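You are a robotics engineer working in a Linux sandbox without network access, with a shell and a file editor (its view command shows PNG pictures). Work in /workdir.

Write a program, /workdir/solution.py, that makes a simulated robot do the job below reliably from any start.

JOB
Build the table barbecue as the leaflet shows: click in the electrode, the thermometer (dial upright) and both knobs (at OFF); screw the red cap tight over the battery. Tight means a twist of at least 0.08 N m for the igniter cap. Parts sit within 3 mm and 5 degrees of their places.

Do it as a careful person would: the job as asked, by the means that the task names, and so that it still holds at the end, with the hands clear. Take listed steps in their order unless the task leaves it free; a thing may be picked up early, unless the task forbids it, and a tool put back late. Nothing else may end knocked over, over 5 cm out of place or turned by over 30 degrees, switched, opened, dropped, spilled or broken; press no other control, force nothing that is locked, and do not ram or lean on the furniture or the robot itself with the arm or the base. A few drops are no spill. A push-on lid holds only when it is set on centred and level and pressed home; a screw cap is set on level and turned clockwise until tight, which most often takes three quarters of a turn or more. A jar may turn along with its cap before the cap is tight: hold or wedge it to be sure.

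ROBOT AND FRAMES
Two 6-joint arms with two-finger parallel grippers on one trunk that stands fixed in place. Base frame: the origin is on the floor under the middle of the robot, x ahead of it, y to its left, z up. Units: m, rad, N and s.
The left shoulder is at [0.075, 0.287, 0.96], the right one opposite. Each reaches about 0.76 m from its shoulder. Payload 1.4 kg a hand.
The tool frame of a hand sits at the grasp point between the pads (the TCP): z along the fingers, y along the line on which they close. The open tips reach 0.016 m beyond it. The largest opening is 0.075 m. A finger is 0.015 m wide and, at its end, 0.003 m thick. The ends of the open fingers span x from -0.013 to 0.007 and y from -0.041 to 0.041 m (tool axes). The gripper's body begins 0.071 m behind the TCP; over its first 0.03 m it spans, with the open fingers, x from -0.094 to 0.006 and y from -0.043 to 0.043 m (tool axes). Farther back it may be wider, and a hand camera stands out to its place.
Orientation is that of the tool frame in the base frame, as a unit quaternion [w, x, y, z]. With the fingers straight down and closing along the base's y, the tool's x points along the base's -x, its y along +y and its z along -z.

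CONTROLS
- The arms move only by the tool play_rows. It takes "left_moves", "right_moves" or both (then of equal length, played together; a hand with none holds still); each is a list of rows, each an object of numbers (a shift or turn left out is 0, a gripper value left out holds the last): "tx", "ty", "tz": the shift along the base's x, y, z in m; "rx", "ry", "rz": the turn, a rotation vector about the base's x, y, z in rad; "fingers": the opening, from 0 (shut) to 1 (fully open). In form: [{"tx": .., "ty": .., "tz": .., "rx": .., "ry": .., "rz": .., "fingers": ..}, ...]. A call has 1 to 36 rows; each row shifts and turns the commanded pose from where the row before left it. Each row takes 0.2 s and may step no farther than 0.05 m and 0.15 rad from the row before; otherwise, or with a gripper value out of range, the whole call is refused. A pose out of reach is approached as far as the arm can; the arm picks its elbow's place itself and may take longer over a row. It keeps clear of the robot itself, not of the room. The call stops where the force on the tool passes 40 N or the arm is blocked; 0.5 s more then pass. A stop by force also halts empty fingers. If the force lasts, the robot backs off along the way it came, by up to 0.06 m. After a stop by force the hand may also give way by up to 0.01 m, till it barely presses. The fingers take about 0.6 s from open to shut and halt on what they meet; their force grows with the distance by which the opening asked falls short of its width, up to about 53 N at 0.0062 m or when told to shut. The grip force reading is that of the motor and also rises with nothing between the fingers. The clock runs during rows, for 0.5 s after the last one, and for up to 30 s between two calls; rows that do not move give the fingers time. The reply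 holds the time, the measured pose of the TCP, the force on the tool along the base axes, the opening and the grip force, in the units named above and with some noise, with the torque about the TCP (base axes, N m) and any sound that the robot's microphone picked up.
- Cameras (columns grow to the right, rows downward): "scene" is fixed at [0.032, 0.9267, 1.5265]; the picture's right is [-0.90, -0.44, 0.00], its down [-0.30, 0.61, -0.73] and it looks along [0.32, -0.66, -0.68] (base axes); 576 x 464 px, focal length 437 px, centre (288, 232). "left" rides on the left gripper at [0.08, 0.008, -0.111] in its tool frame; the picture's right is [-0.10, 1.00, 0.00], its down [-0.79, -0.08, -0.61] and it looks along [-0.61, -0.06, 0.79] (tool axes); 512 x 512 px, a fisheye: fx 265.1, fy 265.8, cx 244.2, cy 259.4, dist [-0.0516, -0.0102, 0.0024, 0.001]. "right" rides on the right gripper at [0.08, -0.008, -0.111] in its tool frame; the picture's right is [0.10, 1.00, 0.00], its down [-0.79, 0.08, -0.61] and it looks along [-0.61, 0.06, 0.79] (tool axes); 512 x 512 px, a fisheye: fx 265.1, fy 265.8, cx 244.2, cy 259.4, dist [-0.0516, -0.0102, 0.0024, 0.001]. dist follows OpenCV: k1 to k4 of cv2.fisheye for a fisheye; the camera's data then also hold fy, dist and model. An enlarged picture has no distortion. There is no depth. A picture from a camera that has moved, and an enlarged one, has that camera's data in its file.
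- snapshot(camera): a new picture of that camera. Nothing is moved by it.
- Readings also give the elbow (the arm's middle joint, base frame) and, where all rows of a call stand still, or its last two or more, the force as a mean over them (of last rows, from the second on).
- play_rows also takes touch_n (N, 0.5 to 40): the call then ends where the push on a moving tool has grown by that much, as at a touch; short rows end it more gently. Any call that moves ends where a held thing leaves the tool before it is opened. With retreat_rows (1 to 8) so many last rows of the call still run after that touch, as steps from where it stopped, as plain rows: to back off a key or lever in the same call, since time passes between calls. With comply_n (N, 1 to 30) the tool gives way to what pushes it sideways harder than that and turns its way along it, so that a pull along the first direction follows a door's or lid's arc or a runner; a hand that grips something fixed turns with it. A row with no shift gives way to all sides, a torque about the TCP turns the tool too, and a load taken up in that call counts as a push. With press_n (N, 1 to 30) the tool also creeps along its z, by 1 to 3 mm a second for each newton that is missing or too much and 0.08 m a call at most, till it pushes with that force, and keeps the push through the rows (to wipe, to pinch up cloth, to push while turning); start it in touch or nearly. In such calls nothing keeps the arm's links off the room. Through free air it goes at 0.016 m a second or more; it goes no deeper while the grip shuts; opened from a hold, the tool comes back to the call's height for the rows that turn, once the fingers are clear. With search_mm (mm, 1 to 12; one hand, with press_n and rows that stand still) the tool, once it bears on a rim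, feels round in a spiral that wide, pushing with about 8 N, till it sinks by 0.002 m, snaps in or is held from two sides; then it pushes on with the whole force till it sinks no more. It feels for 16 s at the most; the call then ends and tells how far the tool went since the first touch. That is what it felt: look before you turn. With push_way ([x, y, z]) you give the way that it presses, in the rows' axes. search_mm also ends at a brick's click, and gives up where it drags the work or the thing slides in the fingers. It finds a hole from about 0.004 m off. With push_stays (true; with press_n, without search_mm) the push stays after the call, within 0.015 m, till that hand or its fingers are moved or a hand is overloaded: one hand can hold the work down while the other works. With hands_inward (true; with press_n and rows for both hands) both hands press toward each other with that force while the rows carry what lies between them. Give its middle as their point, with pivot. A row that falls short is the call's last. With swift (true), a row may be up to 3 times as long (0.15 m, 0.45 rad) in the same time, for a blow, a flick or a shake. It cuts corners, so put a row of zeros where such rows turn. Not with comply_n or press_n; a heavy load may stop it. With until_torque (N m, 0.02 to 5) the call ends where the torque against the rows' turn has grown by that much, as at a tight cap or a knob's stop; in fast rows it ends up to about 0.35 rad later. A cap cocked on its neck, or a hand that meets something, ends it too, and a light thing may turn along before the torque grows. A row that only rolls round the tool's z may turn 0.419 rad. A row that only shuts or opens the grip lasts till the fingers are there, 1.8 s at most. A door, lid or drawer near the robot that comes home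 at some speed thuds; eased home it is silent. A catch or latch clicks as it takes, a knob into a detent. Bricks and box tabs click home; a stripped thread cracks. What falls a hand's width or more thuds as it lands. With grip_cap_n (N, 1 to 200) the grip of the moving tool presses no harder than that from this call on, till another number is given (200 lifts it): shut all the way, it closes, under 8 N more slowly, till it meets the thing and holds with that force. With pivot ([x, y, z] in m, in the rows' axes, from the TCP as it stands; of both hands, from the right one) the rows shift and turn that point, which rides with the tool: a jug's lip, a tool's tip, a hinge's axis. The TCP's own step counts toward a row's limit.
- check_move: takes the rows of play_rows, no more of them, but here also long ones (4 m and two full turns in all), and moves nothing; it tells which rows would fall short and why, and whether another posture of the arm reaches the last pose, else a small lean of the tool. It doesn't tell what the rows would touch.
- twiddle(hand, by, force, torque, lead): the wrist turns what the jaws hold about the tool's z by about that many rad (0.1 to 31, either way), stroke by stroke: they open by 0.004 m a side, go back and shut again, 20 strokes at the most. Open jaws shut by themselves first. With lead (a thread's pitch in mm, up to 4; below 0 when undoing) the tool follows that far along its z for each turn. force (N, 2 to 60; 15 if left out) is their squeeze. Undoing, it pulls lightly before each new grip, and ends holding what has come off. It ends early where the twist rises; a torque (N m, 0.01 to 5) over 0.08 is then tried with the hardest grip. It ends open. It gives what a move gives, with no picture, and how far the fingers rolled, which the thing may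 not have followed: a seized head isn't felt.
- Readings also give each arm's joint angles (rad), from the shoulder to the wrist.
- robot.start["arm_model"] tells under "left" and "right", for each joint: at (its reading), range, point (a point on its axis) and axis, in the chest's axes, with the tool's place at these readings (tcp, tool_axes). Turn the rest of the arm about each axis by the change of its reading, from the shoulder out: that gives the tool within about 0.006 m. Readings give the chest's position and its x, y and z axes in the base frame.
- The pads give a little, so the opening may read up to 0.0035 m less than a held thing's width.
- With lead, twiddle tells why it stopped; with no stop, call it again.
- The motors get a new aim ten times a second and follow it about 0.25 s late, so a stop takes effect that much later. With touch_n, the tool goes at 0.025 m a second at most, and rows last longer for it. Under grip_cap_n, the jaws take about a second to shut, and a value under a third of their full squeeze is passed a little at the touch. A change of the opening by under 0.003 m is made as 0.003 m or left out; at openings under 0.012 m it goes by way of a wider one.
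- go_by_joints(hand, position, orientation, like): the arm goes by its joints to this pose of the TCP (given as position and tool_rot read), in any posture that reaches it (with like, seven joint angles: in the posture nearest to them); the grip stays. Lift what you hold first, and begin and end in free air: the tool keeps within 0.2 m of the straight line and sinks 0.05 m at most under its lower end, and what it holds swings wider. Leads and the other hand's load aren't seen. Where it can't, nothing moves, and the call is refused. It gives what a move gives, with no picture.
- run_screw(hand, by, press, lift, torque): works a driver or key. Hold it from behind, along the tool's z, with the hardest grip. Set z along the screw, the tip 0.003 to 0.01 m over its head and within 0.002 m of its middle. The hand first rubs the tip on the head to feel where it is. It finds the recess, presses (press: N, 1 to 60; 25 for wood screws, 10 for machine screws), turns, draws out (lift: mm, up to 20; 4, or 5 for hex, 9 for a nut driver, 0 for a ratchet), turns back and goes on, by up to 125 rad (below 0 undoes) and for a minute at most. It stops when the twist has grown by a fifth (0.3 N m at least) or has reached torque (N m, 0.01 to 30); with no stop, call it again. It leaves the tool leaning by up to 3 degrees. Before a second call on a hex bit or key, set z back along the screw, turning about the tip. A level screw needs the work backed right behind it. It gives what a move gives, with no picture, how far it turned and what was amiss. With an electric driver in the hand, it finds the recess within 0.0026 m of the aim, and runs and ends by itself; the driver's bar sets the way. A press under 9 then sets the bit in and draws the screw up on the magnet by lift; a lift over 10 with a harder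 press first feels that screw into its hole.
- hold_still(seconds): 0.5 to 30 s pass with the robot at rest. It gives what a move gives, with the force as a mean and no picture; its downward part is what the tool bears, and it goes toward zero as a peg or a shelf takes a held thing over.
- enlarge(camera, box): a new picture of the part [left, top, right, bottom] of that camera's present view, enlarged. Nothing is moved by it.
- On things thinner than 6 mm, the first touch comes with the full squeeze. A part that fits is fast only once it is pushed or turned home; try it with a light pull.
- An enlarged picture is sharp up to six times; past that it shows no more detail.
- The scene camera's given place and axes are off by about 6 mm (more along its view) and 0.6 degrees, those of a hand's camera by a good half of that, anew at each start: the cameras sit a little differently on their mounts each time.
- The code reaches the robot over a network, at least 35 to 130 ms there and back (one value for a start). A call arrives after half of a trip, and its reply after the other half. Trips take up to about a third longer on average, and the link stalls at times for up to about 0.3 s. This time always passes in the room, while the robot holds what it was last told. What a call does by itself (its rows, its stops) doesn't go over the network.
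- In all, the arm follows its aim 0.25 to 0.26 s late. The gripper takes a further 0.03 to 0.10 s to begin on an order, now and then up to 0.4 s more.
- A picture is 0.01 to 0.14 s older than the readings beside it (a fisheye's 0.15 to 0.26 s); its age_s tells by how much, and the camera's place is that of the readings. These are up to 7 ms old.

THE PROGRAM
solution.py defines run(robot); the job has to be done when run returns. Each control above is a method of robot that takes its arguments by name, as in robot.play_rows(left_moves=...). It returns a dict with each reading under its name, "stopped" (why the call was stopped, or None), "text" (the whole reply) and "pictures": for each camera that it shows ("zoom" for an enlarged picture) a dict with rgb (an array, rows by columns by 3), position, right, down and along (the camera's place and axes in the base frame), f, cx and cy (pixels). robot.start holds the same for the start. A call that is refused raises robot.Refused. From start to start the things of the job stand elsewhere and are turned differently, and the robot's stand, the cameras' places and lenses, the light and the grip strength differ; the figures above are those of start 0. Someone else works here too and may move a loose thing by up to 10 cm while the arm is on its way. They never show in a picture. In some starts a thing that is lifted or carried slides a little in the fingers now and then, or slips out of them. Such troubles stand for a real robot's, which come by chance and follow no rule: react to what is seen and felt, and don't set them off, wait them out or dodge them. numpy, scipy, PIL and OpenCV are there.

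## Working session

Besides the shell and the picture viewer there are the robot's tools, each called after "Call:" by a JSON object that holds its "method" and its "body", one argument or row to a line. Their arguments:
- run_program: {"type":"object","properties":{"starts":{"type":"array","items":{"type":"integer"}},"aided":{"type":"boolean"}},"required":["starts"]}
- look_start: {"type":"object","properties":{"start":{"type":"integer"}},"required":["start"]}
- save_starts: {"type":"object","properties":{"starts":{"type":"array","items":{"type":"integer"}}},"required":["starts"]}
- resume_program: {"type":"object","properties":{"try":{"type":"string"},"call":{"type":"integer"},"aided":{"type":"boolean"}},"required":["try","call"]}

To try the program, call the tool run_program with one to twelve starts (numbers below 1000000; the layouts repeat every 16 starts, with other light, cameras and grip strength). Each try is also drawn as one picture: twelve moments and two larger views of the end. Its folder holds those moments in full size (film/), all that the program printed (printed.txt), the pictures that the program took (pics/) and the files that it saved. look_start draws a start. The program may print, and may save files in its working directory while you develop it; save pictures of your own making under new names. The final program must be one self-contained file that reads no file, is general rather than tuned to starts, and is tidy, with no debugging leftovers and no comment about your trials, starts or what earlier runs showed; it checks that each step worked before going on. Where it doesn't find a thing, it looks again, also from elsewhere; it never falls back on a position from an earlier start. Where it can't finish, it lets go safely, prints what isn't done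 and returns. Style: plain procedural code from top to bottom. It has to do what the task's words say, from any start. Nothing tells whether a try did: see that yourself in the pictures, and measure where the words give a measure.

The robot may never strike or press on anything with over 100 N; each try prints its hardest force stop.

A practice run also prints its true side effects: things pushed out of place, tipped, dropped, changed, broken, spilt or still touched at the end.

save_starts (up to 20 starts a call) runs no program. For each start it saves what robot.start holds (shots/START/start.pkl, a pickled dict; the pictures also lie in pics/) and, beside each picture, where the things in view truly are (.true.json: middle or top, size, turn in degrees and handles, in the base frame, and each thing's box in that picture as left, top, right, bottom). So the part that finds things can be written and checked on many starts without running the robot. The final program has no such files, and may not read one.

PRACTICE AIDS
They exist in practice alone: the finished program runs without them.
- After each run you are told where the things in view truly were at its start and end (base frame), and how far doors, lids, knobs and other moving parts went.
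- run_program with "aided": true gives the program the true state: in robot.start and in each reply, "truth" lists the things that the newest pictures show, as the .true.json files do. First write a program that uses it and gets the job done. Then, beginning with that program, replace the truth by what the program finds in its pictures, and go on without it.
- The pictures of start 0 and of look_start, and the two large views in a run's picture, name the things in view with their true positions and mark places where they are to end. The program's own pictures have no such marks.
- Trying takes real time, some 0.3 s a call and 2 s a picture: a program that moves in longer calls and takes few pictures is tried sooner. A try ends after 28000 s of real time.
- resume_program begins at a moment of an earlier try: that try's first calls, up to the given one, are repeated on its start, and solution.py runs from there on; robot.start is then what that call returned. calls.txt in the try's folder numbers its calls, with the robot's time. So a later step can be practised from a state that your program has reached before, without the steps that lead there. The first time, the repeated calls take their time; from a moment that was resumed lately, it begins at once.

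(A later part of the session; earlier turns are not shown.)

```bash
cd /workdir; cat src/g_motion.py
```

```text
# ---------------------------------------------------------------- moving an arm

RIG = {"heard": "", "surveyed": False}
SLAB = shell([block(0, 0, 2000, 2000, -500, 0, "table")], 9000)
TRUNK = shell([block(30, 0, 135, 440, 760, 858, "hand"), block(-55, 0, 45, 45, 840, 1600, "hand")]
              + [lathe([(66, 840), (66, 1000)], "hand", 60, y, sides=12) for y in (-300, 300)], 9000)
CUPBOARD = shell([block(-107, -841, 160, 350, 453, 1200, "green"), block(-192, -841, 35, 330, 437, 453, "white"),
                  block(-287, -841, 20, 60, 480, 650, "steel")], 9000)
TABLETOP = np.array([(x, y, 0) for x in (-0.497, 0.06) for y in (-0.5, 0.48)])
UNSEEN = shell([block(-218, -10, 279, 490, 0, 120, "table")], 9000)
PARKED = {"left": pose(pointing(0.8), (0.22, 0.48, 0.97)), "right": pose(pointing(-0.8), (0.23, -0.49, 0.87))}


class Trouble(Exception):
    """A step did not go as planned."""


def call(control, **arguments):
    reply = getattr(RIG["robot"], control)(**arguments)
    note_readings(reply)
    RIG["heard"] += " " + (reply.get("heard") or "")
    return reply


def row_of(step):
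    return dict(zip(("tx", "ty", "tz", "rx", "ry", "rz"), np.asarray(step, float).tolist()))


def play(hand, rows, **options):
    """Plays rows, in as many calls as it takes, and tells why they were stopped, if they were."""
    for first in range(0, len(rows), 36):
        stopped = call("play_rows", **{hand + "_moves": rows[first:first + 36]}, **options)["stopped"]
        if stopped:
            ARMS[hand]["heading"] = np.zeros(6)
            return stopped
    return None


def set_fingers(hand, gap, squeeze=200, wait=1):
    play(hand, [{"fingers": float(np.clip(gap / WIDEST, 0, 1))}] + [{}] * wait, grip_cap_n=squeeze)


def drive(hand, path, pace=1.0, wait=1, gap=None, **options):
    """Goes through these true joint angles; each joint is led by as much as its friction holds it back."""
    arm, commands = ARMS[hand], []
    heading, before = arm["heading"], arm["heading"]
    for k, q in enumerate(path):
        if k:
            ahead = path[min(k + 3, len(path) - 1)] - path[k - 1]
            heading = np.where(abs(ahead) > 0.3 * FRICTION, np.sign(ahead), heading)
        commands.append(forward(hand, q - joint_errors(hand, q)[0] + (heading - before) * arm["friction"]))
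    arm["heading"] = heading
    rows, last = [], commands[0]
    for T, following in zip(commands[1:], commands[2:] + [None]):
        if following is None or row_share(step_to(last, following)) > pace:
            step = step_to(last, T)
            count = 1 + int(row_share(step) / pace)
            rows += [row_of(step / count)] * count
            last = T
    if gap is not None:
        rows[0] = dict(rows[0], fingers=min(gap / WIDEST, 1.0))
    return play(hand, rows + [{}] * wait, **options)


def row_share(step):
    return max(norm(step[:3]) / 0.045, norm(step[3:]) / 0.14)


def straight(hand, aim):
    """The joint angles along a straight line of the tool."""
    start = where(hand)
    step = step_to(start, aim)
    path = joints_for(hand, np.array([nudge(start, step * t) for t in np.linspace(0, 1, 2 + int(4 * row_share(step)))]))
    if np.isnan(path).any():
        raise Trouble("out of reach")
    return path


def glide(hand, aim, pace=0.5, **options):
    return drive(hand, straight(hand, aim), pace, **options)


def offset_to(hand, aim, points):
    """The shift that takes the middle of these points of the tool to where the aim puts it."""
    return (carry(aim, points) - carry(where(hand), points)).mean(0)


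def shove(hand, points, move, wrist=(0, 0, 0)):
    """A short move of these points of the tool by the three big joints, while the wrist's joints turn as given.

    What a joint falls short by when it turns back teaches its friction."""
    arm, q = ARMS[hand], true_joints(hand)
    J = joint_motion(hand, q, carry(where(hand), points).mean(0))[:3]
    step = np.r_[np.linalg.solve(J[:, :3], move - J[:, 3:] @ wrist), wrist]
    heading, before, force = arm["heading"], arm["encoders"] + arm["lag"], arm["force"]
    drive(hand, [q, q + step], 0.4, 2)
    if norm(arm["force"] - force) < 6:
        short = (step - arm["encoders"] - arm["lag"] + before) * arm["heading"] * (arm["heading"] * heading < 0)
        arm["friction"] = np.clip(arm["friction"] + 0.2 * short, 0.2 * FRICTION, 3 * FRICTION)


def wrist_turns(hand, aim, lean, twist):
    """What the wrist's joints have to turn by, leaving out what is within this lean, or this twist about the vertical."""
    q = true_joints(hand)
    step = straight(hand, aim)[-1] - q
    left = np.r_[0, 0, 0, np.where(abs(step[3:5]) < lean * np.array([1, 0.6]), step[3:5], 0), 0]
    about_vertical = joint_motion(hand, q, aim[:3, 3])[5]
    if abs(about_vertical[5]) > 0.4:
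        step[5] += about_vertical @ left / about_vertical[5]
    return (step - left)[3:] * (1, 1, abs(step[5]) > twist)


def home_in(hand, aim, points, tolerance, lean=2 * DEG, twist=1.5 * DEG, tries=6):
    """Small corrections until the tool is at the aim; tells whether it was there already. Height counts less."""
    for turn in range(tries):
        move, wrist = offset_to(hand, aim, points), wrist_turns(hand, aim, lean, twist)
        if norm(move * (1, 1, 0.35)) < tolerance and not wrist.any():
            return turn == 0
        shove(hand, points, move * np.interp(norm(move), (MM, 4 * MM), (0.7, 0.95)), 0.9 * wrist)
    return False


def lower(hand, aim, points, stride=0.0025):
    """Goes down in short strides that also take out the drift, till it is at the aim or comes to rest on something."""
    arm, stalls, behind, spent = ARMS[hand], 0, 0.0, np.zeros(2)
    free = arm["force"][2] + 3
    while stalls < 2 and arm["force"][2] < free + 4:
        move = offset_to(hand, aim, points)
        if move[2] > -0.7 * MM:
            return
        down = min(stride, 0.5 * MM - move[2])
        aside = (np.clip(spent + 0.6 * move[:2], -3 * MM, 3 * MM) - spent) * (stalls == 0)
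        spent += aside
        level = raised(aim, -move[2] - down)
        wrist = wrist_turns(hand, level, 3 * DEG, 2 * DEG)
        bend = (straight(hand, level)[-1] - true_joints(hand))[3]
        if not wrist[0] and bend * arm["heading"][3] > 0:
            wrist[0] = np.clip(bend, -4.5 * down, 4.5 * down)
        shove(hand, points, np.r_[aside, -down], wrist)
        sunk = offset_to(hand, aim, points)[2] - move[2]
        stalls = stalls + 1 if sunk < 0.4 * down else 0
        behind = max(behind + down - sunk, 0) * (sunk < 0.8 * down)
        if not behind:
            free = arm["force"][2]
    if behind > 2 * MM:
        shove(hand, points, (behind - 2 * MM) * UP)


def room_bodies():
    """The wall that the leaflet's stand is backed against, and the cupboard that hangs on it."""
    return [(SLAB, where("stand") @ pose(rot_y(-np.pi / 2), (0.055, 0, 0))), (CUPBOARD, where("stand"))]


def within_table(points):
    """How far these points lie inside the edge of the table."""
    local = carry(inverse(where("stand")), points)[..., :2]
    return np.minimum(local - TABLETOP[0, :2], TABLETOP[-1, :2] - local).min(-1)


def obstacles(*apart):
    """All that stands in the room, but for these things and what the hands carry."""
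    bodies = [(kind_of(name)["shell"], where(name)) for name in things() if name not in apart and not holder_of(name)]
    return bodies + room_bodies() + [(TRUNK, np.eye(4))] + [(UNSEEN, where("stand"))] * (not RIG["surveyed"])


def hand_body(hand):
    return hand_at(ARMS[hand]["gap"])["shell"], where(hand)


def arm_dots(hand, postures):
    """Dots on the hand, on what it carries and round the wrist and the forearm, for each posture."""
    dots = hand_at(ARMS[hand]["gap"])["shell"]["dots"][::2]
    load = load_of(hand)
    if load:
        held = kind_of(load)["shell"]["dots"]
        dots = np.vstack([dots, carry(NODES[load]["T"], held[::1 + len(held) // 300])])
    ball = unit(np.array(list(itertools.product((-1, 0, 1), repeat=3)), float))[::2]
    result = []
    for q in postures:
        points, axes, T = arm_chain(hand, q)
        motor = points[4] - np.outer((0.03, 0.055), axes[4]) * SIDE[hand]
        result.append(np.vstack([carry(T, dots), forearm_points(hand, q), (motor[:, None] + 0.033 * ball).reshape(-1, 3)]))
    return np.array(result)


def route(hand, goal, margin):
    """Joint angles along a free way to this posture: direct, or else from two random trees that grow together."""
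    start = true_joints(hand)
    bodies = obstacles() + [(SLAB, where("table")), hand_body(other(hand))]
    reach = np.array([0.5, 0.5, 0.4, 0.25, 0.2, 0.15])
    ends = [(q, clearance(arm_dots(hand, [q]), bodies)[0]) for q in (start, goal)]

    def between(a, b):
        return np.linspace(a, b, 2 + int(norm((b - a) * reach) / 0.01))

    def free(postures):
        needed = np.min([min(room * 0.75, room - MM) + 0.15 * norm((postures - q) * reach) for q, room in ends], 0)
        return (clearance(arm_dots(hand, postures), bodies, margin + MM) >= np.minimum(needed, margin)).all()

    def open_way(a, b):
        postures = between(a, b)[1:]
        return all(free(postures[k::4]) for k in (2, 0, 1, 3) if k < len(postures))

    def over(q, height):
        """A posture with the tool at least this high, drawn in towards the shoulder if it has to be."""
        T = forward(hand, q)
        inward = unit((arm_base(hand) - T[:3, 3]) * (1, 1, 0))
        ups = joints_for(hand, np.array([shift(*inward * d) @ raised(T, max(height - T[2, 3], 0)) for d in np.arange(8) / 100]))
        return ups[np.argmax(np.minimum(arm_room(hand, ups), 0.06))]

    plain = [[start, goal]] + [[start, over(start, h), over(goal, h), goal] for h in table_height() + np.arange(0.08, 0.3, 0.04)]
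    way = next((way for way in plain if arm_room(hand, np.array(way[1:])).min() > 0
                and all(open_way(a, b) for a, b in zip(way, way[1:]))), None)
    pick = np.random.default_rng(0)
    trees = [[[start]], [[goal]]]
    for turn in range(500):
        if way:
            break
        own, far = trees[turn % 2], trees[1 - turn % 2]
        towards = start + pick.random() * (goal - start) + pick.standard_normal(6) * 0.5 - (0, 0.3, 0, 0, 0, 0)
        branch = min(own, key=lambda chain: norm((chain[-1] - towards) * reach))
        step = towards - branch[-1]
        q = branch[-1] + step * min(1, pick.choice((0.02, 0.06, 0.15)) / norm(step * reach))
        if arm_room(hand, q) > 0.04 and open_way(branch[-1], q):
            own.append(branch + [q])
            facing = min(far, key=lambda chain: norm((chain[-1] - q) * reach))
            if open_way(q, facing[-1]):
                way = (own[-1] + facing[::-1])[::-1 if turn % 2 else 1]
    if not way:
        if margin < 0.01:
            raise Trouble("no free way")
        return route(hand, goal, margin * 0.6)
    legs, k = [], 0
    while k < len(way) - 1:
        last = next(j for j in range(len(way) - 1, k, -1) if j == k + 1 or open_way(way[k], way[j]))
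        legs.append(between(way[k], way[last]))
        k = last
    return legs


def arm_room(hand, q):
    return joint_room(q - ARMS[hand]["errors"][ZEROS])


def travel(hand, aim, alone=True, gap=None):
    """Takes the tool to a pose in free air; the other arm first gets out of the way."""
    if alone and norm(where(other(hand))[:3, 3] - PARKED[other(hand)][:3, 3]) > 0.04:
        travel(other(hand), PARKED[other(hand)], False)
    goal = joints_for(hand, aim)
    if arm_room(hand, goal) < 0:
        raise Trouble("out of reach")
    for leg in route(hand, goal, 0.02):
        if drive(hand, leg, 0.6 if load_of(hand) else 0.9, 1, gap):
            raise Trouble("the arm met something on its way")
    if row_share(step_to(where(hand), aim)) > 0.6:
        raise Trouble("the arm fell short")
```

```bash
cd /workdir; cat src/i_find.py; cat dev/rt.py
```

```text
# ---------------------------------------------------------------- finding things by their colours

# how each paint differs from the table in lightness, two tints and busyness: the mean, then the spread
LOOKS = {"table": (0, 0, 0, -4.2, 0.22, 0.025, 0.035, 0.8), "green": (-0.4, -0.38, 0, -3.7, 0.35, 0.12, 0.08, 1),
         "grey": (-0.35, -0.03, 0.1, -3.5, 0.35, 0.03, 0.04, 0.9), "steel": (0.05, 0.04, -0.05, -2.6, 0.38, 0.08, 0.16, 0.8),
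         "brass": (-0.6, 0.45, -1.4, -2.6, 0.3, 0.15, 0.45, 0.8), "black": (-0.7, -0.03, 0.08, -2.3, 0.3, 0.08, 0.07, 0.8),
         "iron": (-0.58, 0, 0.03, -2.2, 0.3, 0.03, 0.035, 0.55), "white": (0.25, 0.04, -0.04, -2.3, 0.2, 0.035, 0.06, 0.6),
         "red": (-0.4, 1.4, -0.75, -3, 0.35, 0.45, 0.3, 0.9), "blue": (-0.6, -0.3, 0.65, -2.2, 0.35, 0.22, 0.4, 0.6),
         "brown": (-0.55, 0.2, -0.38, -3.1, 0.25, 0.08, 0.13, 0.9), "wood": (-0.3, 0.34, -0.42, -3.4, 0.25, 0.08, 0.1, 0.8),
         "beech": (-0.25, 0.42, -0.8, -3.6, 0.35, 0.1, 0.18, 0.9), "hand": (-0.8, 0.03, 0, -4, 0.3, 0.04, 0.07, 0.7),
         "lime": (-0.3, -0.7, -0.25, -2.1, 0.35, 0.3, 0.2, 0.6), "paper": (0.2, 0.02, -0.05, -3, 0.3, 0.06, 0.08, 1)}
STOCK = {"firebox": 1, "hood": 1, "grate": 2, "tent": 3, "rack": 1, "burner": 2, "cup": 1, "thermometer": 1, "knob": 2,
         "cap": 1, "battery": 1, "electrode": 1}
MERITS = {"stand": 0.35, "firebox": 0.7, "hood": 0.75, "rack": 0.6}
VIEWS = [("left", -0.26, 0, 0), ("left", -0.24, -0.03, -0.9), ("left", -0.38, -0.12, -0.4), ("left", -0.38, 0.28, 0),
         ("left", -0.19, 0.3, 0), ("right", -0.26, -0.05, 0.3), ("right", -0.38, -0.22, 0), ("right", -0.19, -0.27, 0),
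         ("right", -0.38, -0.4, 0), ("right", -0.14, -0.4, 0)]
CELL = 0.003
OVERHEAD = ((0.01, 0.01, 1), (0.7, 0, 1), (-0.7, 0, 1), (0, 0.7, 1), (0, -0.7, 1))
ON_TABLE = doubt(3, 0, 0, 3)


def note_table_tone(lens, points):
    """Judges the tones of the bare table from these points of it, some of which may lie under things not yet found."""
    camera = lens["hand"] + " camera"
    pixels = project(lens, carry(inverse(where(camera)), points))
    pixels = pixels[sample(in_the_open(lens).astype(np.uint8), pixels[None])[0] * in_picture(lens, pixels) > 0]
    if len(pixels) > 150:
        found = sample(picture_tones(lens), pixels[None, ::1 + len(pixels) // 500])[0]
        odds = likelihoods(found[None] - found[:, None], ("table", "grey", "green"))
        plain = found[norm(found[:, 1:] - found[np.log(odds.sum(0) + 10).sum(1).argmax(), 1:]) < 0.04]
        NODES[camera]["tone"] = np.r_[np.percentile(plain[:, 0], 65), np.median(plain[:, 1:], 0)]


def likelihoods(marks, paints):
    looks = np.array([LOOKS[name] for name in paints], np.float32).reshape(-1, 2, 4)[..., :marks.shape[-1]]
    return np.array([(1 + np.square((marks - mean) / spread).sum(-1) / 6) ** -5 / spread.prod() for mean, spread in looks])


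def paint_odds(lens):
    """For each paint, how much each pixel speaks for it (up to 1) or against it (down to -1)."""
    if "odds" not in lens:
        marks = picture_tones(lens) - NODES[lens["hand"] + " camera"]["tone"].astype(np.float32)
        if "box" not in lens:
            slope = np.hypot(*np.gradient(marks[..., 0]))
            marks = np.dstack([marks, np.log(cv2.GaussianBlur(slope, (0, 0), 1.5) + 0.004)])
        likely = likelihoods(marks, PAINTS)
        lens["odds"] = np.clip(np.log(likely / (likely.mean(0) + 0.3 * likely[0])) / 2 + 0.3, -1, 1)
        lens["odds"][PAINT_NUMBER["steel"]] *= 0.4
    return lens["odds"]


def in_the_open(lens, *apart):
    """Marks the pixels that no known thing covers."""
    height, width = lens["rgb"].shape[:2]
    covered = np.zeros((height, width), np.uint8)
    for mesh, T in in_the_way(*apart):
        corners = carry(inverse(where(lens["hand"] + " camera")) @ T, mesh["points"])[mesh["faces"]]
        rims = np.concatenate([np.linspace(corners[:, k], corners[:, (k + 1) % 4], 5, False, axis=1) for k in range(4)], 1)
        for rim in project(lens, rims[(corners[..., 2] > 0.005).all(1)]):
            cv2.fillPoly(covered, [np.clip(rim, -3000, 3000).astype(np.int32)], 1)
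    pixels = np.stack(np.meshgrid(np.arange(width), np.arange(height)), -1)
    return in_picture(lens, pixels) & (cv2.dilate(covered, np.ones((7, 7), np.uint8)) == 0)


def poses_on_table(kind_name):
    facts = KINDS[kind_name]
    return list(facts["rests"]) + [np.eye(4)] * (kind_name == "thermometer")


@functools.cache
@functools.cache
@functools.cache
def surface_dots(kind_name, rest, eyes):
    """Dots with their paints on what shows of a thing from these places; dots with their directions on its edges."""
    mesh, T = KINDS[kind_name]["mesh"], poses_on_table(kind_name)[rest]
    points = carry(T, mesh["points"])
    pick, dots, paints = np.random.default_rng(0), [], []
    for eye in np.array(eyes):
        directions = unit(pick.uniform(points.min(0), points.max(0), (600 // len(eyes), 3)) - eye)
        depth, paint, _, body = first_hits(directions, [(mesh, shift(*-eye) @ T)])
        dots.append((eye + directions * depth[:, None])[body == 0])
        paints.append(paint[body == 0])
    dots, paints = np.vstack(dots), np.concatenate(paints)
    count = int(np.clip(np.ptp(points, axis=0).max() * 1000, 40, 120))
    some = pick.permutation(len(dots))[:count]
    above = pose(rot_x(np.pi), eyes[0])
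    edges = edge_points(dict(f=2000, cx=9000, cy=9000, rgb=np.empty((18000, 18000, 0))), mesh, inverse(above) @ T, [], 2)
    few = slice(0, None, 1 + len(edges["P"]) // count)
    return dots[some], paints[some], carry(above, edges["P"][few]), -np.arctan2(*edges["across"][few].T[::-1])


def likely_poses(kind_name, lens, area, yaws, most):
    """For the places within the span of these points that look most like a kind of thing, its likeliest poses."""
    facts, C = KINDS[kind_name], where(lens["hand"] + " camera")
    size = norm(np.ptp(facts["mesh"]["points"], axis=0))
    cell = max(CELL, size / 70)
    rim = int(norm(facts["mesh"]["points"][:, :2]).max() / cell + 0.02 / cell)
    xs, ys = (np.arange(area[:, k].min() - rim * cell, area[:, k].max() + rim * cell, cell) for k in (0, 1))
    plane = np.stack(np.meshgrid(xs, ys, [table_height()], indexing="ij"), -1)[:, :, 0]
    bare = in_the_open(lens, "stand" if kind_name in ("firebox", "hood") else None)
    down, right = np.gradient(picture_tones(lens), axis=(0, 1))
    slopes = cv2.GaussianBlur(np.dstack([(right * right).sum(2), (right * down).sum(2), (down * down).sum(2)]), (0, 0),
                              0.5 * cell * lens["f"] / norm(C[:3, 3] - area.mean(0)))

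    @functools.cache
    def level_view(level):
        """Where a level of the space over the table is in the picture, whether it shows, and how its edges run."""
        pixels = project(lens, carry(inverse(C), plane + 2 * cell * level * UP))
        shows = sample(bare.astype(np.float32), pixels) * (within_table(plane) > -0.01 if things("stand") else 1)
        x, y = map(unit, np.gradient(pixels, axis=(0, 1)))
        M = sample(slopes, pixels)[..., [[0, 1], [1, 2]]]
        xx, xy, yy = (np.einsum("...i,...ij,...j", a, M, b) for a, b in ((x, x), (x, y), (y, y)))
        return pixels, shows.astype(np.float32), (shows * (xx - yy + 2j * xy) / (xx + yy + 0.0004)).astype(np.complex64)

    @functools.cache
    def layer(level, paint):
        return sample(paint_odds(lens)[paint], level_view(level)[0]) * level_view(level)[1]

    def mean_over(dots, yaw, values):
        cells = np.rint(dots @ rot_z(yaw).T / (cell, cell, 2 * cell)).astype(int) + (rim, rim, 0)
        return sum(values(n, k, np.s_[i:i + len(xs) - 2 * rim, j:j + len(ys) - 2 * rim])
                   for n, (i, j, k) in enumerate(cells.tolist())) / len(dots)

    eyes = (tuple(C[:3, 3] - area.mean(0)),) if kind_name == "stand" else OVERHEAD
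    poses, maps = [], []
    for rest, T in enumerate(poses_on_table(kind_name)):
        dots, paints, edges, across = surface_dots(kind_name, rest, eyes)
        repeats = (ROUND if kind_name == "knob" else facts["turns"]) if abs(T[2, 2]) > 0.9 else 1
        for yaw in yaws[:len(yaws) // repeats]:
            twice = np.exp(-2j * (across + yaw)).astype(np.complex64)
            colour = mean_over(dots, yaw, lambda n, k, part: layer(k, paints[n])[part])
            lines = mean_over(edges, yaw, lambda n, k, part: level_view(k)[2][part] * twice[n]).real
            shown = mean_over(dots[::4], yaw, lambda n, k, part: level_view(k)[1][part])
            poses.append(spin(yaw) @ T)
            maps.append((colour + lines) / (1 + np.maximum(shown, 0.5) * 3) * 2)
    maps, plane, found = np.array(maps), plane[rim:-rim, rim:-rim], []
    maps[:, cKDTree(area).query(plane)[0] > 0.015] = -1
    for _ in range(most):
        top = maps.max()
        near = norm(plane - plane[np.unravel_index(maps.argmax(), maps.shape)[1:]]) < max(0.025, size / 3)
        local, group = maps[:, near], []
        while len(group) < 5 and local.max() > max(0.4 * top, 0.15):
            k, place = np.unravel_index(local.argmax(), local.shape)
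            group.append(shift(*plane[near][place]) @ poses[k])
            local[[norm(step_to(poses[k], T)[3:]) < 0.6 for T in poses]] = -1
        found += [group] * bool(group)
        maps[:, near] = -1
    return found


def colour_match(name, lens, T):
    """How well a thing at this pose suits the picture's colours, how bare the table is about it, and what share shows."""
    back, mesh = inverse(where(lens["hand"] + " camera")), kind_of(name)["mesh"]
    outline = project(lens, carry(back @ T, mesh["points"]))
    margin = 0.009 * lens["f"] / norm((back @ T)[:3, 3])
    pixels = np.stack(np.meshgrid(*np.linspace(outline.min(0) - margin, outline.max(0) + margin, 60).T), -1).reshape(-1, 2)
    directions = rays(lens, pixels)
    depth, paint, _, body = first_hits(directions, [(mesh, back @ T)])
    shows = in_picture(lens, pixels)
    shows &= first_hits(directions, [(m, back @ S) for m, S in in_the_way(name)])[0] > depth - 2 * MM
    own = shows & (body == 0)
    if own.sum() < 20:
        return -1.0, -1.0, 0.0
    away = cKDTree(pixels[body == 0]).query(pixels)[0]
    ring = shows & (away > 0.4 * margin) & (away < margin)
    column, row = pixels[shows].astype(int).T
    odds = np.zeros(len(pixels))
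    odds[shows] = paint_odds(lens)[paint[shows], row, column]
    return (np.average(odds[own], weights=np.bincount(paint[own])[paint[own]] ** -0.6), odds[ring].sum() / (ring.sum() + 10),
            own.sum() / (body == 0).sum())


def find_mark(name, lens):
    """Turns a round thing, in the belief, to where its marks are seen."""
    angles = np.arange(0, 360, 8) * DEG
    matches = [colour_match(name, lens, where(name) @ spin(a))[0] for a in angles]
    node = NODES[name]
    node["T"] = node["T"] @ spin(angles[np.argmax(matches)])
    loosen(name, np.r_[0, 0, 0, 5 * DEG * node["T"][:3, 2]][:, None])
    observe(name, lens)


def weigh_pose(name, kind_name, T, lens):
    """Enters a thing on the table on trial and fits it to the picture; the merit tells how much it looks like it."""
    camera = lens["hand"] + " camera"
    leaning = 3.0 if kind_name == "thermometer" else 0.05
    set_node(name, "table", inverse(where("table")) @ T, doubt(40, leaning / 4, leaning, 30), kind=kind_name,
             wander=ON_TABLE if kind_name not in ("firebox", "stand") else doubt(1.5, 0, 0, 0.7))
    slant = np.diag([0, 0, 1, 1, 1, 0]) @ lever(T[:3, 3] - where("table")[:3, 3]) @ spread_against("table", camera)
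    size = norm(np.ptp(kind_of(name)["mesh"]["points"], axis=0))
    spread = np.c_[slant, doubt(2 + 12 * size, leaning / 4, leaning, 4), mesh_error(name, camera)]
    result = sight(name, lens, root_of(spread @ spread.T), 12 if norm(slant[3]) > DEG else 3, 0.62)
    colour, bare, shown = colour_match(name, lens, result["T"])
    merit = (result["score"] + 0.4 * colour + 0.3 * min(bare, 0)) * (shown > (0.6 if size > 0.25 else 0.8))
    return dict(result, colour=colour, bare=bare, shown=shown, start=T, merit=merit)


def forget(name):
    NODES[name].pop("kind", None)
    NODES[name]["parent"] = "table"


def find_one(name, kind_name, lens, places):
    """Enters a thing at the first of these places where it bears a closer look."""
    camera = lens["hand"] + " camera"
    for guesses in places:
        results = [weigh_pose(name, kind_name, T, lens) for T in guesses]
        best, view = max(results, key=lambda result: result["merit"]), lens
        REPORT(name, lens, best)
        if best["merit"] > 0.5 and kind_name not in ("stand", "firebox", "hood"):
            view = picture(lens["hand"], carry(best["T"], kind_of(name)["mesh"]["points"]))
            best = max((weigh_pose(name, kind_name, T, view) for T in guesses), key=lambda result: result["merit"])
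            REPORT(name, view, best)
        if best["merit"] > MERITS.get(kind_name, 0.65):
            take_fit(name, camera, weigh_pose(name, kind_name, best["start"], view), mesh_error(name, camera))
            if kind_name == "knob":
                find_mark(name, view)
            return True
        forget(name)
    return False


def find_in(lens, kind_name, area, yaws=np.arange(0, 360, 10) * DEG):
    """Enters the things of one kind that are missing and show in this picture."""
    for name in names_of(kind_name):
        if name not in things() and not find_one(name, kind_name, lens, likely_poses(kind_name, lens, area, yaws, 3)):
            return


def names_of(kind_name):
    count = STOCK.get(kind_name, 1)
    return [kind_name] if count == 1 else [f"{kind_name} {k + 1}" for k in range(count)]


def missing():
    return [name for kind_name in STOCK for name in names_of(kind_name) if name not in things()]


def table_points():
    grid = np.stack(np.meshgrid(*np.linspace(TABLETOP[0, :2], TABLETOP[-1, :2], 80).T, [0]), -1).reshape(-1, 3)
    return carry(where("stand"), grid)


def find_stand(lens):
    """The leaflet's stand marks the table's place, and with it the wall's and the cupboard's."""
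    set_node("scene camera", None, camera_pose(lens), doubt(7, 7, 0.6, 0.6))
    ahead = np.stack(np.meshgrid(np.linspace(0.25, 1, 75), np.linspace(-0.3, 0.7, 50), [table_height()]), -1).reshape(-1, 3)
    note_table_tone(lens, ahead[ahead[:, 0] < 0.6])
    find_in(lens, "stand", ahead[ahead[:, 0] > 0.45], np.arange(-15, 16, 5) * DEG)
    loosen("stand", doubt(15, 0, 0, 0.5))


def scan(hand):
    """Takes a wide picture, checks it against what is known, and searches its middle for what is missing."""
    lens, camera = picture(hand), hand + " camera"
    for kind_name in list(STOCK) + ["stand"]:
        for name in things(kind_name):
            observe(name, lens, tries=16 if norm(spread_against(name, camera)[3]) > DEG else 3)
    find_own_fingers(hand, lens)
    note_table_tone(lens, table_points())
    for kind_name in STOCK:
        points = table_points()
        points = points[unit(points - where(camera)[:3, 3]) @ where(hand)[:3, :3] @ GAZE > 0.72]
        if len(points) and "tone" in NODES[camera] and (kind_name == "firebox" or things("firebox")):
            find_in(lens, kind_name, points)


def survey(rounds):
    """Looks over the table from a set of places, turned anew in each round, till nothing is missing."""
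    for extra in rounds:
        for hand, x, y, turn in VIEWS:
            if extra and not set(missing()) - {"rack"}:
                return
            try:
                travel(hand, view_of(hand, carry(where("stand"), np.array([x - extra / 20, y, 0.03])), turn + extra))
            except Trouble:
                continue
            scan(hand)


import glob,pickle,time,sys,json,traceback,os
for _f in sorted(glob.glob('/workdir/src/[a-z]_*.py')): exec(compile(open(_f).read(),_f,'exec'))
exec(open('/workdir/dev/truth.py').read())
np.set_printoptions(precision=1,suppress=True,linewidth=170)
DEV=dict(calls=0,t=0,truth={},depth=0,pic=0,t0=time.time(),seat=None)
def log(*a):
    with open('log.txt','a') as f: print(f"{DEV['calls']:4d} {DEV['t']:5.0f}"+' '*DEV['depth'],*a,file=f)
def fmt(s): return ' '.join(f'{v:.1f}' for v in s[:3]/MM)+' |'+' '.join(f'{v:.1f}' for v in s[3:]/DEG)
class Proxy:
    def __init__(s,r): s.r=r;s.start=r.start;s.Refused=r.Refused
    def __getattr__(s,n):
        def f(**k):
            rep=getattr(s.r,n)(**k);DEV['calls']+=1;DEV['t']=rep.get('time_s',DEV['t']);DEV['last']=rep
            if rep.get('truth'): DEV['truth']=rep['truth']
            DEV.setdefault('rec',[]).append((DEV['calls'],n,k,{a:b for a,b in rep.items() if a not in('pictures','truth')}))
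            if n not in('snapshot','enlarge'):
                h=k.get('hand') or ('left' if 'left_moves' in k else 'right');ex={a:b for a,b in k.items() if 'moves' not in a}
                odd={a:b for a,b in rep.items() if not a.startswith(('left_','right_','chest','stops so','stopped in','hardest')) and 'joints allow' not in a and a not in('text','pictures','time_s','truth') and b}
                DEV['odd']={a:str(b)[:70] for a,b in odd.items() if a!='stopped'};odd={a:str(b)[:90] for a,b in odd.items()}
                if not DEV.get('quiet'): log('.',n[:4],h[0],len(k.get(h+'_moves',[])),ex or '',np.array(rep[h+'_position'])*1000,'F',np.round(rep.get(h+'_mean force',rep[h+'_force']),1),'g',rep[h+'_finger_gap'],odd or '')
            return rep
        return f
def traced(name,show=lambda *a,**k:'',after=None):
    g=globals();f=g[name]
    def w(*a,**k):
        log(name.upper(),show(*a,**k));DEV['depth']+=1
        try:
            r=f(*a,**k)
            if after: after(r,*a,**k)
            return r
        except Trouble as e: log('TROUBLE',name,e);raise
        finally: DEV['depth']-=1
    g[name]=w
_picture=picture
def flush_picture():
    l=DEV.pop('lens',None)
    if l is None: return
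    os.makedirs('ov',exist_ok=True);C=l['C']
    im=l['rgb'].copy();sc=1.5 if 'dist' in l else 1.0
    im=cv2.resize(im,None,fx=sc,fy=sc,interpolation=cv2.INTER_CUBIC)
    for u,col in l['marks']:
        u=(u*sc).astype(int);im[u[:,1],u[:,0]]=col
    if 'dist' in l: im=im[30:560,40:710]
    cv2.imwrite(f"ov/{l['n']:04d}.png",im[...,::-1])
    pickle.dump(l['state'],open(f"ov/{l['n']:04d}.pkl",'wb'))
def state(): return pickle.dumps(dict(NODES=NODES,ARMS={h:{k:(v if k!='lens' else {a:b for a,b in v.items() if a not in('rgb','tones')}) for k,v in a.items()} for h,a in ARMS.items()},BELIEF=BELIEF,RIG={k:v for k,v in RIG.items() if k not in('robot','views')}))
def picture(hand,around=None):
    flush_picture();l=_picture(hand,around);l['n']=DEV['calls']
    DEV['lens']=dict(l,C=where(hand+' camera'),marks=[],state=(dict(l,truth=DEV['truth']),state()));return l
_sight=sight
def sight(*a,**k):
    DEV['fit']=r=_sight(*a,**k);return r
_observe=observe
def observe(name,lens,*a,**k):
    cam=lens['hand']+' camera';before=inverse(where(cam))@where(name);r=_observe(name,lens,*a,**k);f=DEV['fit'];C=where(cam)
    if r is not None:
        log('see',name,lens.get('n'),'W' if 'dist' in lens else 'Z',r,f"{f['score']:.2f} {f['count']}",fmt(step_to(C@before,where(name))))
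        if DEV.get('lens',{}).get('n')==lens.get('n'):
            B=inverse(C);e=edge_points(lens,kind_of(name)['mesh'],B@where(name),[(m,B@S) for m,S in in_the_way(name)],3)
            DEV['lens']['marks'].append((e['pixel'],(255,0,0) if not r else (255,255,0) if name in('firebox',) else (255,0,255)))
    return r
def true_rel(name,host):
    T={}
    for n in(name,host):
        c=[t for t in DEV['truth'] if truth_kind(t)==NODES[n]['kind']]
        if not c: return None
        T[n]=min((truth_pose(t) for t in c),key=lambda A:norm(A[:3,3]-(inverse(where('table'))@where(n))[:3,3]))
    return inverse(T[host])@T[name]
def tell(name,seat):
    T=true_rel(name,host_of(name))
    log('SEAT',name,'believed',fmt(seat_error(name,seat)),' true','' if T is None else f"{(T[:3,3]-seat[:3,3])/MM} tilt {tilt_of(T)/DEG:.0f} yaw {wrap(yaw_of(T)-yaw_of(seat))/DEG:.0f}")
def save(tag):
    log('friction',*[ARMS[h]['friction']/DEG*10 for h in HANDS]);flush_picture();os.makedirs('st',exist_ok=True);open(f"st/{DEV['calls']}.pkl",'wb').write(state());log('SAVE',tag,f"real {time.time()-DEV['t0']:.0f}")
def restore(path):
    d=pickle.load(open(path,'rb'))
    RIG['surveyed']=True
    for k,v in d.items(): globals()[k].update(v)
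    for a in ARMS.values(): a.setdefault('flank',np.zeros(6));a.setdefault('lag',np.zeros(6))
    DEV['calls']=int(os.path.basename(path)[:-4])
traced('travel',lambda h,T,*a,**k:f'{h} {np.round(T[:3,3]*1000)} tilt {180-tilt_of(T)/DEG:.0f}')
traced('take',lambda n,p:f"{n} {p['hand']} cost {p['cost']:.1f}",lambda r,n,p:(log('held',fmt(step_to(inverse(p['tool']),NODES[n]['T']))),save('took '+n)))
traced('set_down',lambda n,h,s:f'{n} {h} {s[:3,3]*1000}',lambda r,n,*a:save('down '+n))
traced('put_in',lambda n,s:n,lambda r,n,s:(tell(n,s),save('put '+n)))
_las=look_at_seat
def look_at_seat(n,s,*a,**k): _las(n,s,*a,**k);tell(n,s)
traced('let_go',lambda n,*a:n)
def _wrap_aim(name):
    f=globals()[name]
    def w(hand,aim,points,*a,**k):
        old=DEV.get('aim');DEV['aim']=aim;c=DEV['calls'];b=offset_to(hand,aim,points);DEV['depth']+=2
        try: r=f(hand,aim,points,*a,**k)
        finally: DEV['depth']-=2;DEV['aim']=old
        log(name,DEV['calls']-c,'calls',-b/MM,'->',-offset_to(hand,aim,points)/MM,'rot',step_to(aim,where(hand))[3:]/DEG);return r
    globals()[name]=w
_wrap_aim('home_in');_wrap_aim('lower')
_shove=shove
def shove(hand,points,move,wrist=(0,0,0)):
    q0=DEV.get('quiet');DEV['quiet']=True;p=carry(where(hand),points).mean(0);_shove(hand,points,move,wrist);DEV['quiet']=q0;aim=DEV.get('aim')
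    log('>',move/MM,*(['w',np.array(wrist)/DEG] if any(wrist) else []),'did',(carry(where(hand),points).mean(0)-p)/MM,*(['at',-offset_to(hand,aim,points)/MM] if aim is not None else []),'F',ARMS[hand]['force'],DEV['odd'] or '')
def aided_start(robot,s):
    begin_belief(robot.start);enter_truth(all_truth(s),s,2)
    for h in HANDS: log('fingers',h,find_own_fingers(h,dict(ARMS[h]['lens'],hand=h)))
    for i,(h,x,y,turn) in enumerate([('left',-.24,0,0),('left',-.37,-.13,-.4),('left',-.36,.28,0),('left',-.22,-.02,-.9),('right',-.25,-.05,.3),('right',-.36,-.2,0),('right',-.17,-.26,0)]):
        travel(h,view_of(h,carry(where('stand'),np.array([x,y,.03])),turn));l=picture(h)
        observe('firebox',l,1,16 if i in(0,4) else 5)
        for k in('grate','hood','cap','knob','cup','tent'):
            for n in things(k): observe(n,l)
        log('fingers',h,find_own_fingers(h,l))
    for h in HANDS: log(h,ARMS[h]['errors'][:9]/DEG,fmt(step_to(ARMS[h]['mount'],NODES[h+' camera']['T'])))
    save('survey')
def dev_run(robot,job):
    RIG['robot']=Proxy(robot);describe_kinds()
    try: job(RIG['robot'])
    except Exception: log(traceback.format_exc());print(traceback.format_exc()[-60:])
    finally: flush_picture();pickle.dump(DEV.get('rec'),open('rec.pkl','wb'))
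def layout(): return int(os.getcwd().split('start')[-1].split('_')[0])%16
def restore_ov(run,n):
    l,st=pickle.load(open(glob.glob(f'/workdir/runs/{run}*')[0]+f'/ov/{n:04d}.pkl','rb'))
    for k,v in pickle.loads(st).items(): globals()[k].update(v)
    DEV['calls']=n

def mid_of(k,T): return carry(T,(KINDS[k]['shell']['low']+KINDS[k]['shell']['high'])/2)
def truth_error(k,T):
    TT=[(truth_kind(t),raised(truth_pose(t),.74)) for t in list(DEV['truth'])+all_truth(layout())]
    if things('firebox') and k!='firebox': T=next(A for a,A in TT if a=='firebox')@inverse(where('firebox'))@T
    c=[A for a,A in TT if a==k]
    if not c: return np.nan,np.nan
    A=min(c,key=lambda A:norm(mid_of(k,A)-mid_of(k,T)));lie=abs(A[2,2])<.9
    return norm(mid_of(k,A)-mid_of(k,T))/MM,(np.arccos(np.clip(A[:3,2]@T[:3,2],-1,1)) if KINDS[k]['turns']==ROUND else min(norm(step_to(T,B)[3:]) for B in alike(KINDS[k],A)))/DEG
def REPORT(name,lens,r):
    k=name.split()[0];e,a=truth_error(k,r['T'])
    log('cand',name,lens.get('n'),'Z' if 'box' in lens else 'W',f"m {r['merit']:.2f} s {r['score']:.2f} c {r['colour']:.2f} b {r['bare']:.2f} v {r['shown']:.2f} err {e:.0f} {a:.0f}")
    DEV.setdefault('cands',[]).append(dict(name=name,n=lens.get('n'),zoom='box' in lens,e=e,a=a,**{k:r[k] for k in('merit','score','colour','bare','shown','T','start')}))
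def real_start(robot):
    begin_belief(robot.start)
    for h in HANDS: log('fingers',h,find_own_fingers(h,dict(ARMS[h]['lens'],hand=h)))
    find_stand(dict(robot.start['pictures']['scene'],hand='scene'));survey((0,.5,-.5));RIG['surveyed']=True
    log('FOUND',*['%s %.0f/%.0f;'%((n,)+truth_error(NODES[n]['kind'],where(n))) for n in things() if n!='stand'],'stand',(where('stand')[:2,3]-ROOM[layout()]-np.array([.0124,.0064]))/MM,'MISSING',missing())
    for h in HANDS: log(h,ARMS[h]['errors'][:9]/DEG,fmt(step_to(ARMS[h]['mount'],NODES[h+' camera']['T'])))
    pickle.dump(DEV.get('cands'),open('cands.pkl','wb'));save('survey')
```

```bash
cd /workdir; cat src/j_plan.py src/l_turn.py
```

```text
# ---------------------------------------------------------------- choosing hands and grips

NEVER = 1e3
REGRIP = 2.0


def alike(facts, T):
    """The poses in which a thing has the same shape as in T; a round thing on its side keeps its y axis level."""
    if facts["turns"] == ROUND and abs(T[2, 2]) < 0.9:
        level = np.arctan2(T[2, 1], T[2, 0])
        return np.array([T @ spin(level), T @ spin(level + np.pi)])
    return np.array([T @ spin(2 * np.pi * k / facts["turns"]) for k in range(facts["turns"])])


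def lift_at(T):
    """How far a thing at this pose is raised straight up before it travels."""
    x, y, z = carry(inverse(where("firebox")), T[:3, 3])
    return max(0.13 - z, 0.035 * (z > 0.12), 0.02) if abs(x) < 0.13 and abs(y) < 0.085 else 0.03


def reach_costs(tools, lift):
    """For each hand, what it costs to hold its tool at each of these poses and lifted from it."""
    costs = []
    for hand in HANDS:
        low, high = joints_for(hand, tools), joints_for(hand, raised(tools, lift))
        room = np.minimum(arm_room(hand, low), arm_room(hand, high))
        cost = np.where(room > 0.05, (np.maximum(0.25 - room, 0) / 0.14) ** 2, NEVER)
        fine = cost < NEVER
        if fine.any():
            dots = forearm_points(hand, high[fine])
            cost[fine] += crowding(clearance(dots, room_bodies(), 0.05) - 0.012, 0.03)
            cost[fine] += 3 * (clearance(dots[:, :3] + 0.1 * UP, room_bodies()) < 0.005)
        costs.append(cost)
    return np.array(costs)


def crowding(room, plenty):
    return np.where(room > 0.6 * MM, 3 * (np.maximum(plenty - room, 0) / plenty) ** 2, NEVER)


def hand_crowding(tools, gap, bodies):
    """What it costs to have the hand at these poses, or a little over them, among these bodies."""
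    dots = hand_at(gap)["shell"]["dots"]
    steps = np.array([tools, raised(tools, 0.012)])
    tips = dots[:, 2] > -0.03
    return (crowding(clearance(carry(steps, dots[tips]), bodies, 4 * MM).min(0), 4 * MM)
            + crowding(clearance(carry(steps, dots[~tips]), bodies, 10 * MM).min(0) - MM, 9 * MM))


def hold_costs(ways, widths, poses, bodies=None):
    """What it costs each hand to hold a thing in each way at each pose; without bodies, only the table is minded."""
    tools = poses[None] @ ways[:, None]
    costs = np.zeros((2,) + tools.shape[:2])
    for width in np.unique(widths):
        same = widths == width
        hull = hand_at(width + 7 * MM)["hull"]
        heights = tools[same][..., 2, :3] @ hull.T + tools[same][..., 2, 3:] - table_height()
        costs[:, same] = np.where(heights.min(-1) > 0.5 * MM,
                                  crowding(heights[..., hull[:, 2] < -0.03].min(-1) - MM, 9 * MM), NEVER)
        worth = same[:, None] & (costs[0] < NEVER)
        costs[:, worth] += reach_costs(tools[worth], lift_at(poses[0]))
        worth &= costs.min(0) < NEVER
        if bodies is not None and worth.any():
            costs[:, worth] += hand_crowding(tools[worth], width + 7 * MM, bodies)
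    return costs


def spare_spots(name):
    """Free poses where a thing can be set down for a new grip, as (host, pose in it, price)."""
    facts = kind_of(name)
    grid = np.array([(x, y, 0) for x in np.arange(0.24, 0.56, 0.025) for y in np.arange(-0.22, 0.6, 0.025)])
    grid = grid[within_table(grid) > 0.01]
    favourite = (0.4, 0.5, 0) if name == "hood" else (0.36, 0, 0)
    bodies, spots, dots = obstacles(name), [], facts["shell"]["dots"][::3]
    for rest in facts["rests"]:
        if rest[2, 2] < -0.9:
            continue
        for yaw in np.arange(0, 360 / facts["turns"] if rest[2, 2] > 0.9 else 360, 15) * DEG:
            poses = np.array([shift(*point) @ spin(yaw) @ rest for point in grid])
            points = carry(where("table") @ poses, dots)
            inside = within_table(points).min(1)
            room = np.minimum(clearance(points, bodies, 0.04), inside + 0.025)
            price = 2 * (1 - room / 0.04) ** 2 + (norm(grid - favourite) / 0.25) ** 2 + NEVER * (room < 0.01)
            for _ in range(6):
                best = price.argmin()
                if price[best] < NEVER:
                    spots.append(("table", poses[best], price[best]))
                price = np.where(norm(grid - grid[best]) < 0.045, NEVER, price)
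    if name == "electrode":
        spots += [("firebox", shift(x * MM, -0.13, 0.095), 0.0) for x in (-108, -45, 45, 108)]
    return spots


def plan_move(name, host, seats):
    """Chooses the hand, the way to hold the thing and where to take it: to a seat, or to a spot for a new grip."""
    facts, held, bodies = kind_of(name), holder_of(name), obstacles(name)
    ways, points, widths, own = facts["tools"], facts["points"], facts["widths"], facts["costs"]
    if held:
        node = NODES[name]
        ways, points = np.vstack([ways, inverse(node["T"])[None]]), np.vstack([points, node["point"]])
        widths, own = np.r_[widths, node["width"]], np.r_[own, NEVER]
        starts, first = where(name)[None], np.full((2, len(ways), 1), NEVER)
        first[HANDS.index(held), -1] = 0
    else:
        starts = alike(facts, where(name))
        first = hold_costs(ways, widths, starts, bodies) + own[:, None]
    goals = np.vstack([alike(facts, seat) for seat in seats])
    last = hold_costs(ways, widths, where(host) @ goals, bodies)
    if name == "cap":
        last[:, tilt_of(ways) < np.pi - 4 * DEG] = NEVER
    stops = [dict(host=host, poses=goals, costs=last, price=0.0, exact=True)]

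    def best_way():
        """The cheapest chain of grips: its cost, its first hand and way, and its stops."""
        at = np.array([stop["costs"].min(2).ravel() for stop in stops])
        onward = np.r_[0, np.full(len(stops) - 1, NEVER)]
        for _ in range(2 * (len(stops) > 1)):
            leaving = at + np.tile(own, 2) + (at + onward[:, None]).min(0)
            onward[1:] = leaving.min(1)[1:] + [stop["price"] + REGRIP for stop in stops[1:]]
        total = at + onward[:, None] + first.min(2).ravel()
        stop, grip = np.unravel_index(total.argmin(), total.shape)
        chain = [stop]
        while chain[-1] and len(chain) < 3:
            chain.append((at + onward[:, None])[:, leaving[chain[-1]].argmin()].argmin())
        return total.min(), divmod(grip, len(ways)), [stops[k] for k in chain]

    cost, (side, way), chain = best_way()
    if cost > REGRIP + 1 and first.min() < NEVER and last.min() < NEVER:
        for spot_host, T, price in spare_spots(name):
            poses = alike(facts, T)
            stops.append(dict(host=spot_host, poses=poses, costs=hold_costs(ways, widths, where(spot_host) @ poses),
                              price=price, exact=False))
        for _ in range(80):
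            cost, (side, way), chain = best_way()
            if cost >= NEVER or all(stop["exact"] for stop in chain):
                break
            for stop in chain:
                if not stop["exact"]:
                    stop.update(exact=True, costs=hold_costs(ways, widths, where(stop["host"]) @ stop["poses"], bodies))
    turn = inverse(where(name)) @ starts[first[side, way].argmin()]
    return dict(hand=HANDS[side], tool=turn @ ways[way], point=carry(turn, points[way]), width=widths[way], cost=cost,
                host=chain[0]["host"], pose=chain[0]["poses"][chain[0]["costs"][side, way].argmin()] @ inverse(turn),
                seated=chain[0] is stops[0])


# ---------------------------------------------------------------- turning what stands in its seat

THREAD = 2 * MM
TIGHT = 0.13


def orbit(name, tool, angles):
    """The poses of a tool when it has gone round the upright axis of a thing by these angles."""
    point = where(name)[:3, 3]
    return np.array([shift(*point) @ spin(a) @ shift(*-point) @ tool for a in angles])


def free_turn(name, hand, tool, wanted):
    """How much of a turn round the thing the arm has room for, starting from this pose."""
    angles = np.linspace(0, wanted, 2 + int(abs(wanted) / 0.05))
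    tools = orbit(name, tool, angles)
    q = joints_for(hand, tools)
    dots = hand_at(NODES[name]["width"] + 0.01)["shell"]["dots"]
    room = np.minimum(arm_room(hand, q) / 0.1, clearance(carry(tools, dots), obstacles(name)) / 0.004)
    fine = (room >= min(room[0], 1)) & (clearance(forearm_points(hand, np.nan_to_num(q)), room_bodies()) > 0.01)
    return angles[max(np.argmin(np.r_[fine, False]) - 1, 0)]


def go_round(name, hand, angle, sink=0.0, pace=0.7):
    shares = np.linspace(0, 1, 2 + int(abs(angle) / 0.03))
    tools = orbit(name, where(hand), angle * shares)
    tools[:, 2, 3] -= sink * shares
    if drive(hand, joints_for(hand, tools), pace, 2):
        raise Trouble("the hand was stopped while it turned")


def reach_back(name, hand, grip, angle):
    """Opens, goes back round the thing and lines up on it again; grip is the tool's pose in the thing's frame."""
    set_fingers(hand, NODES[name]["width"] + 0.012)
    go_round(name, hand, free_turn(name, hand, where(hand), angle))
    for _ in range(2):
        observe(host_of(name), picture(hand))
        aim = where(name) @ grip
        aim = orbit(name, aim, [yaw_of(where(hand) @ inverse(aim))])[0]
        if home_in(hand, aim, inverse(grip)[None, :3, 3], MM, 2 * DEG, 9 * DEG, 3):
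            break


def screw_tight(name, seat):
    """Turns the cap clockwise, stroke by stroke, till it resists with more than the twist that the leaflet asks for."""
    hand, arm = holder_of(name), ARMS[holder_of(name)]
    grip = pose(pointing(0), (0, 0, 0.024))
    set_node(name, "firebox", raised(seat, 0.003), doubt(0.3, 1, 0.5, 0), wander=doubt(0.3, 1, 0.5, 0))
    readings = []
    for stroke in range(24):
        room = -free_turn(name, hand, where(hand), -2.1 if stroke else -1.05)
        steps = int(np.ceil(room / 0.45))
        for step in range(steps):
            go_round(name, hand, -room / steps, THREAD * room / steps / (2 * np.pi))
            readings.append(arm["torque"][2])
            if len(readings) > 6 and np.median(readings[-3:]) > np.percentile(readings, 30) + TIGHT:
                return
        reach_back(name, hand, grip, 2.1)
        set_fingers(hand, 0, 30)
        if abs(arm["gap"] - NODES[name]["width"]) > 4 * MM:
            raise Trouble("the fingers missed it")
    raise Trouble("it does not get tight")
```

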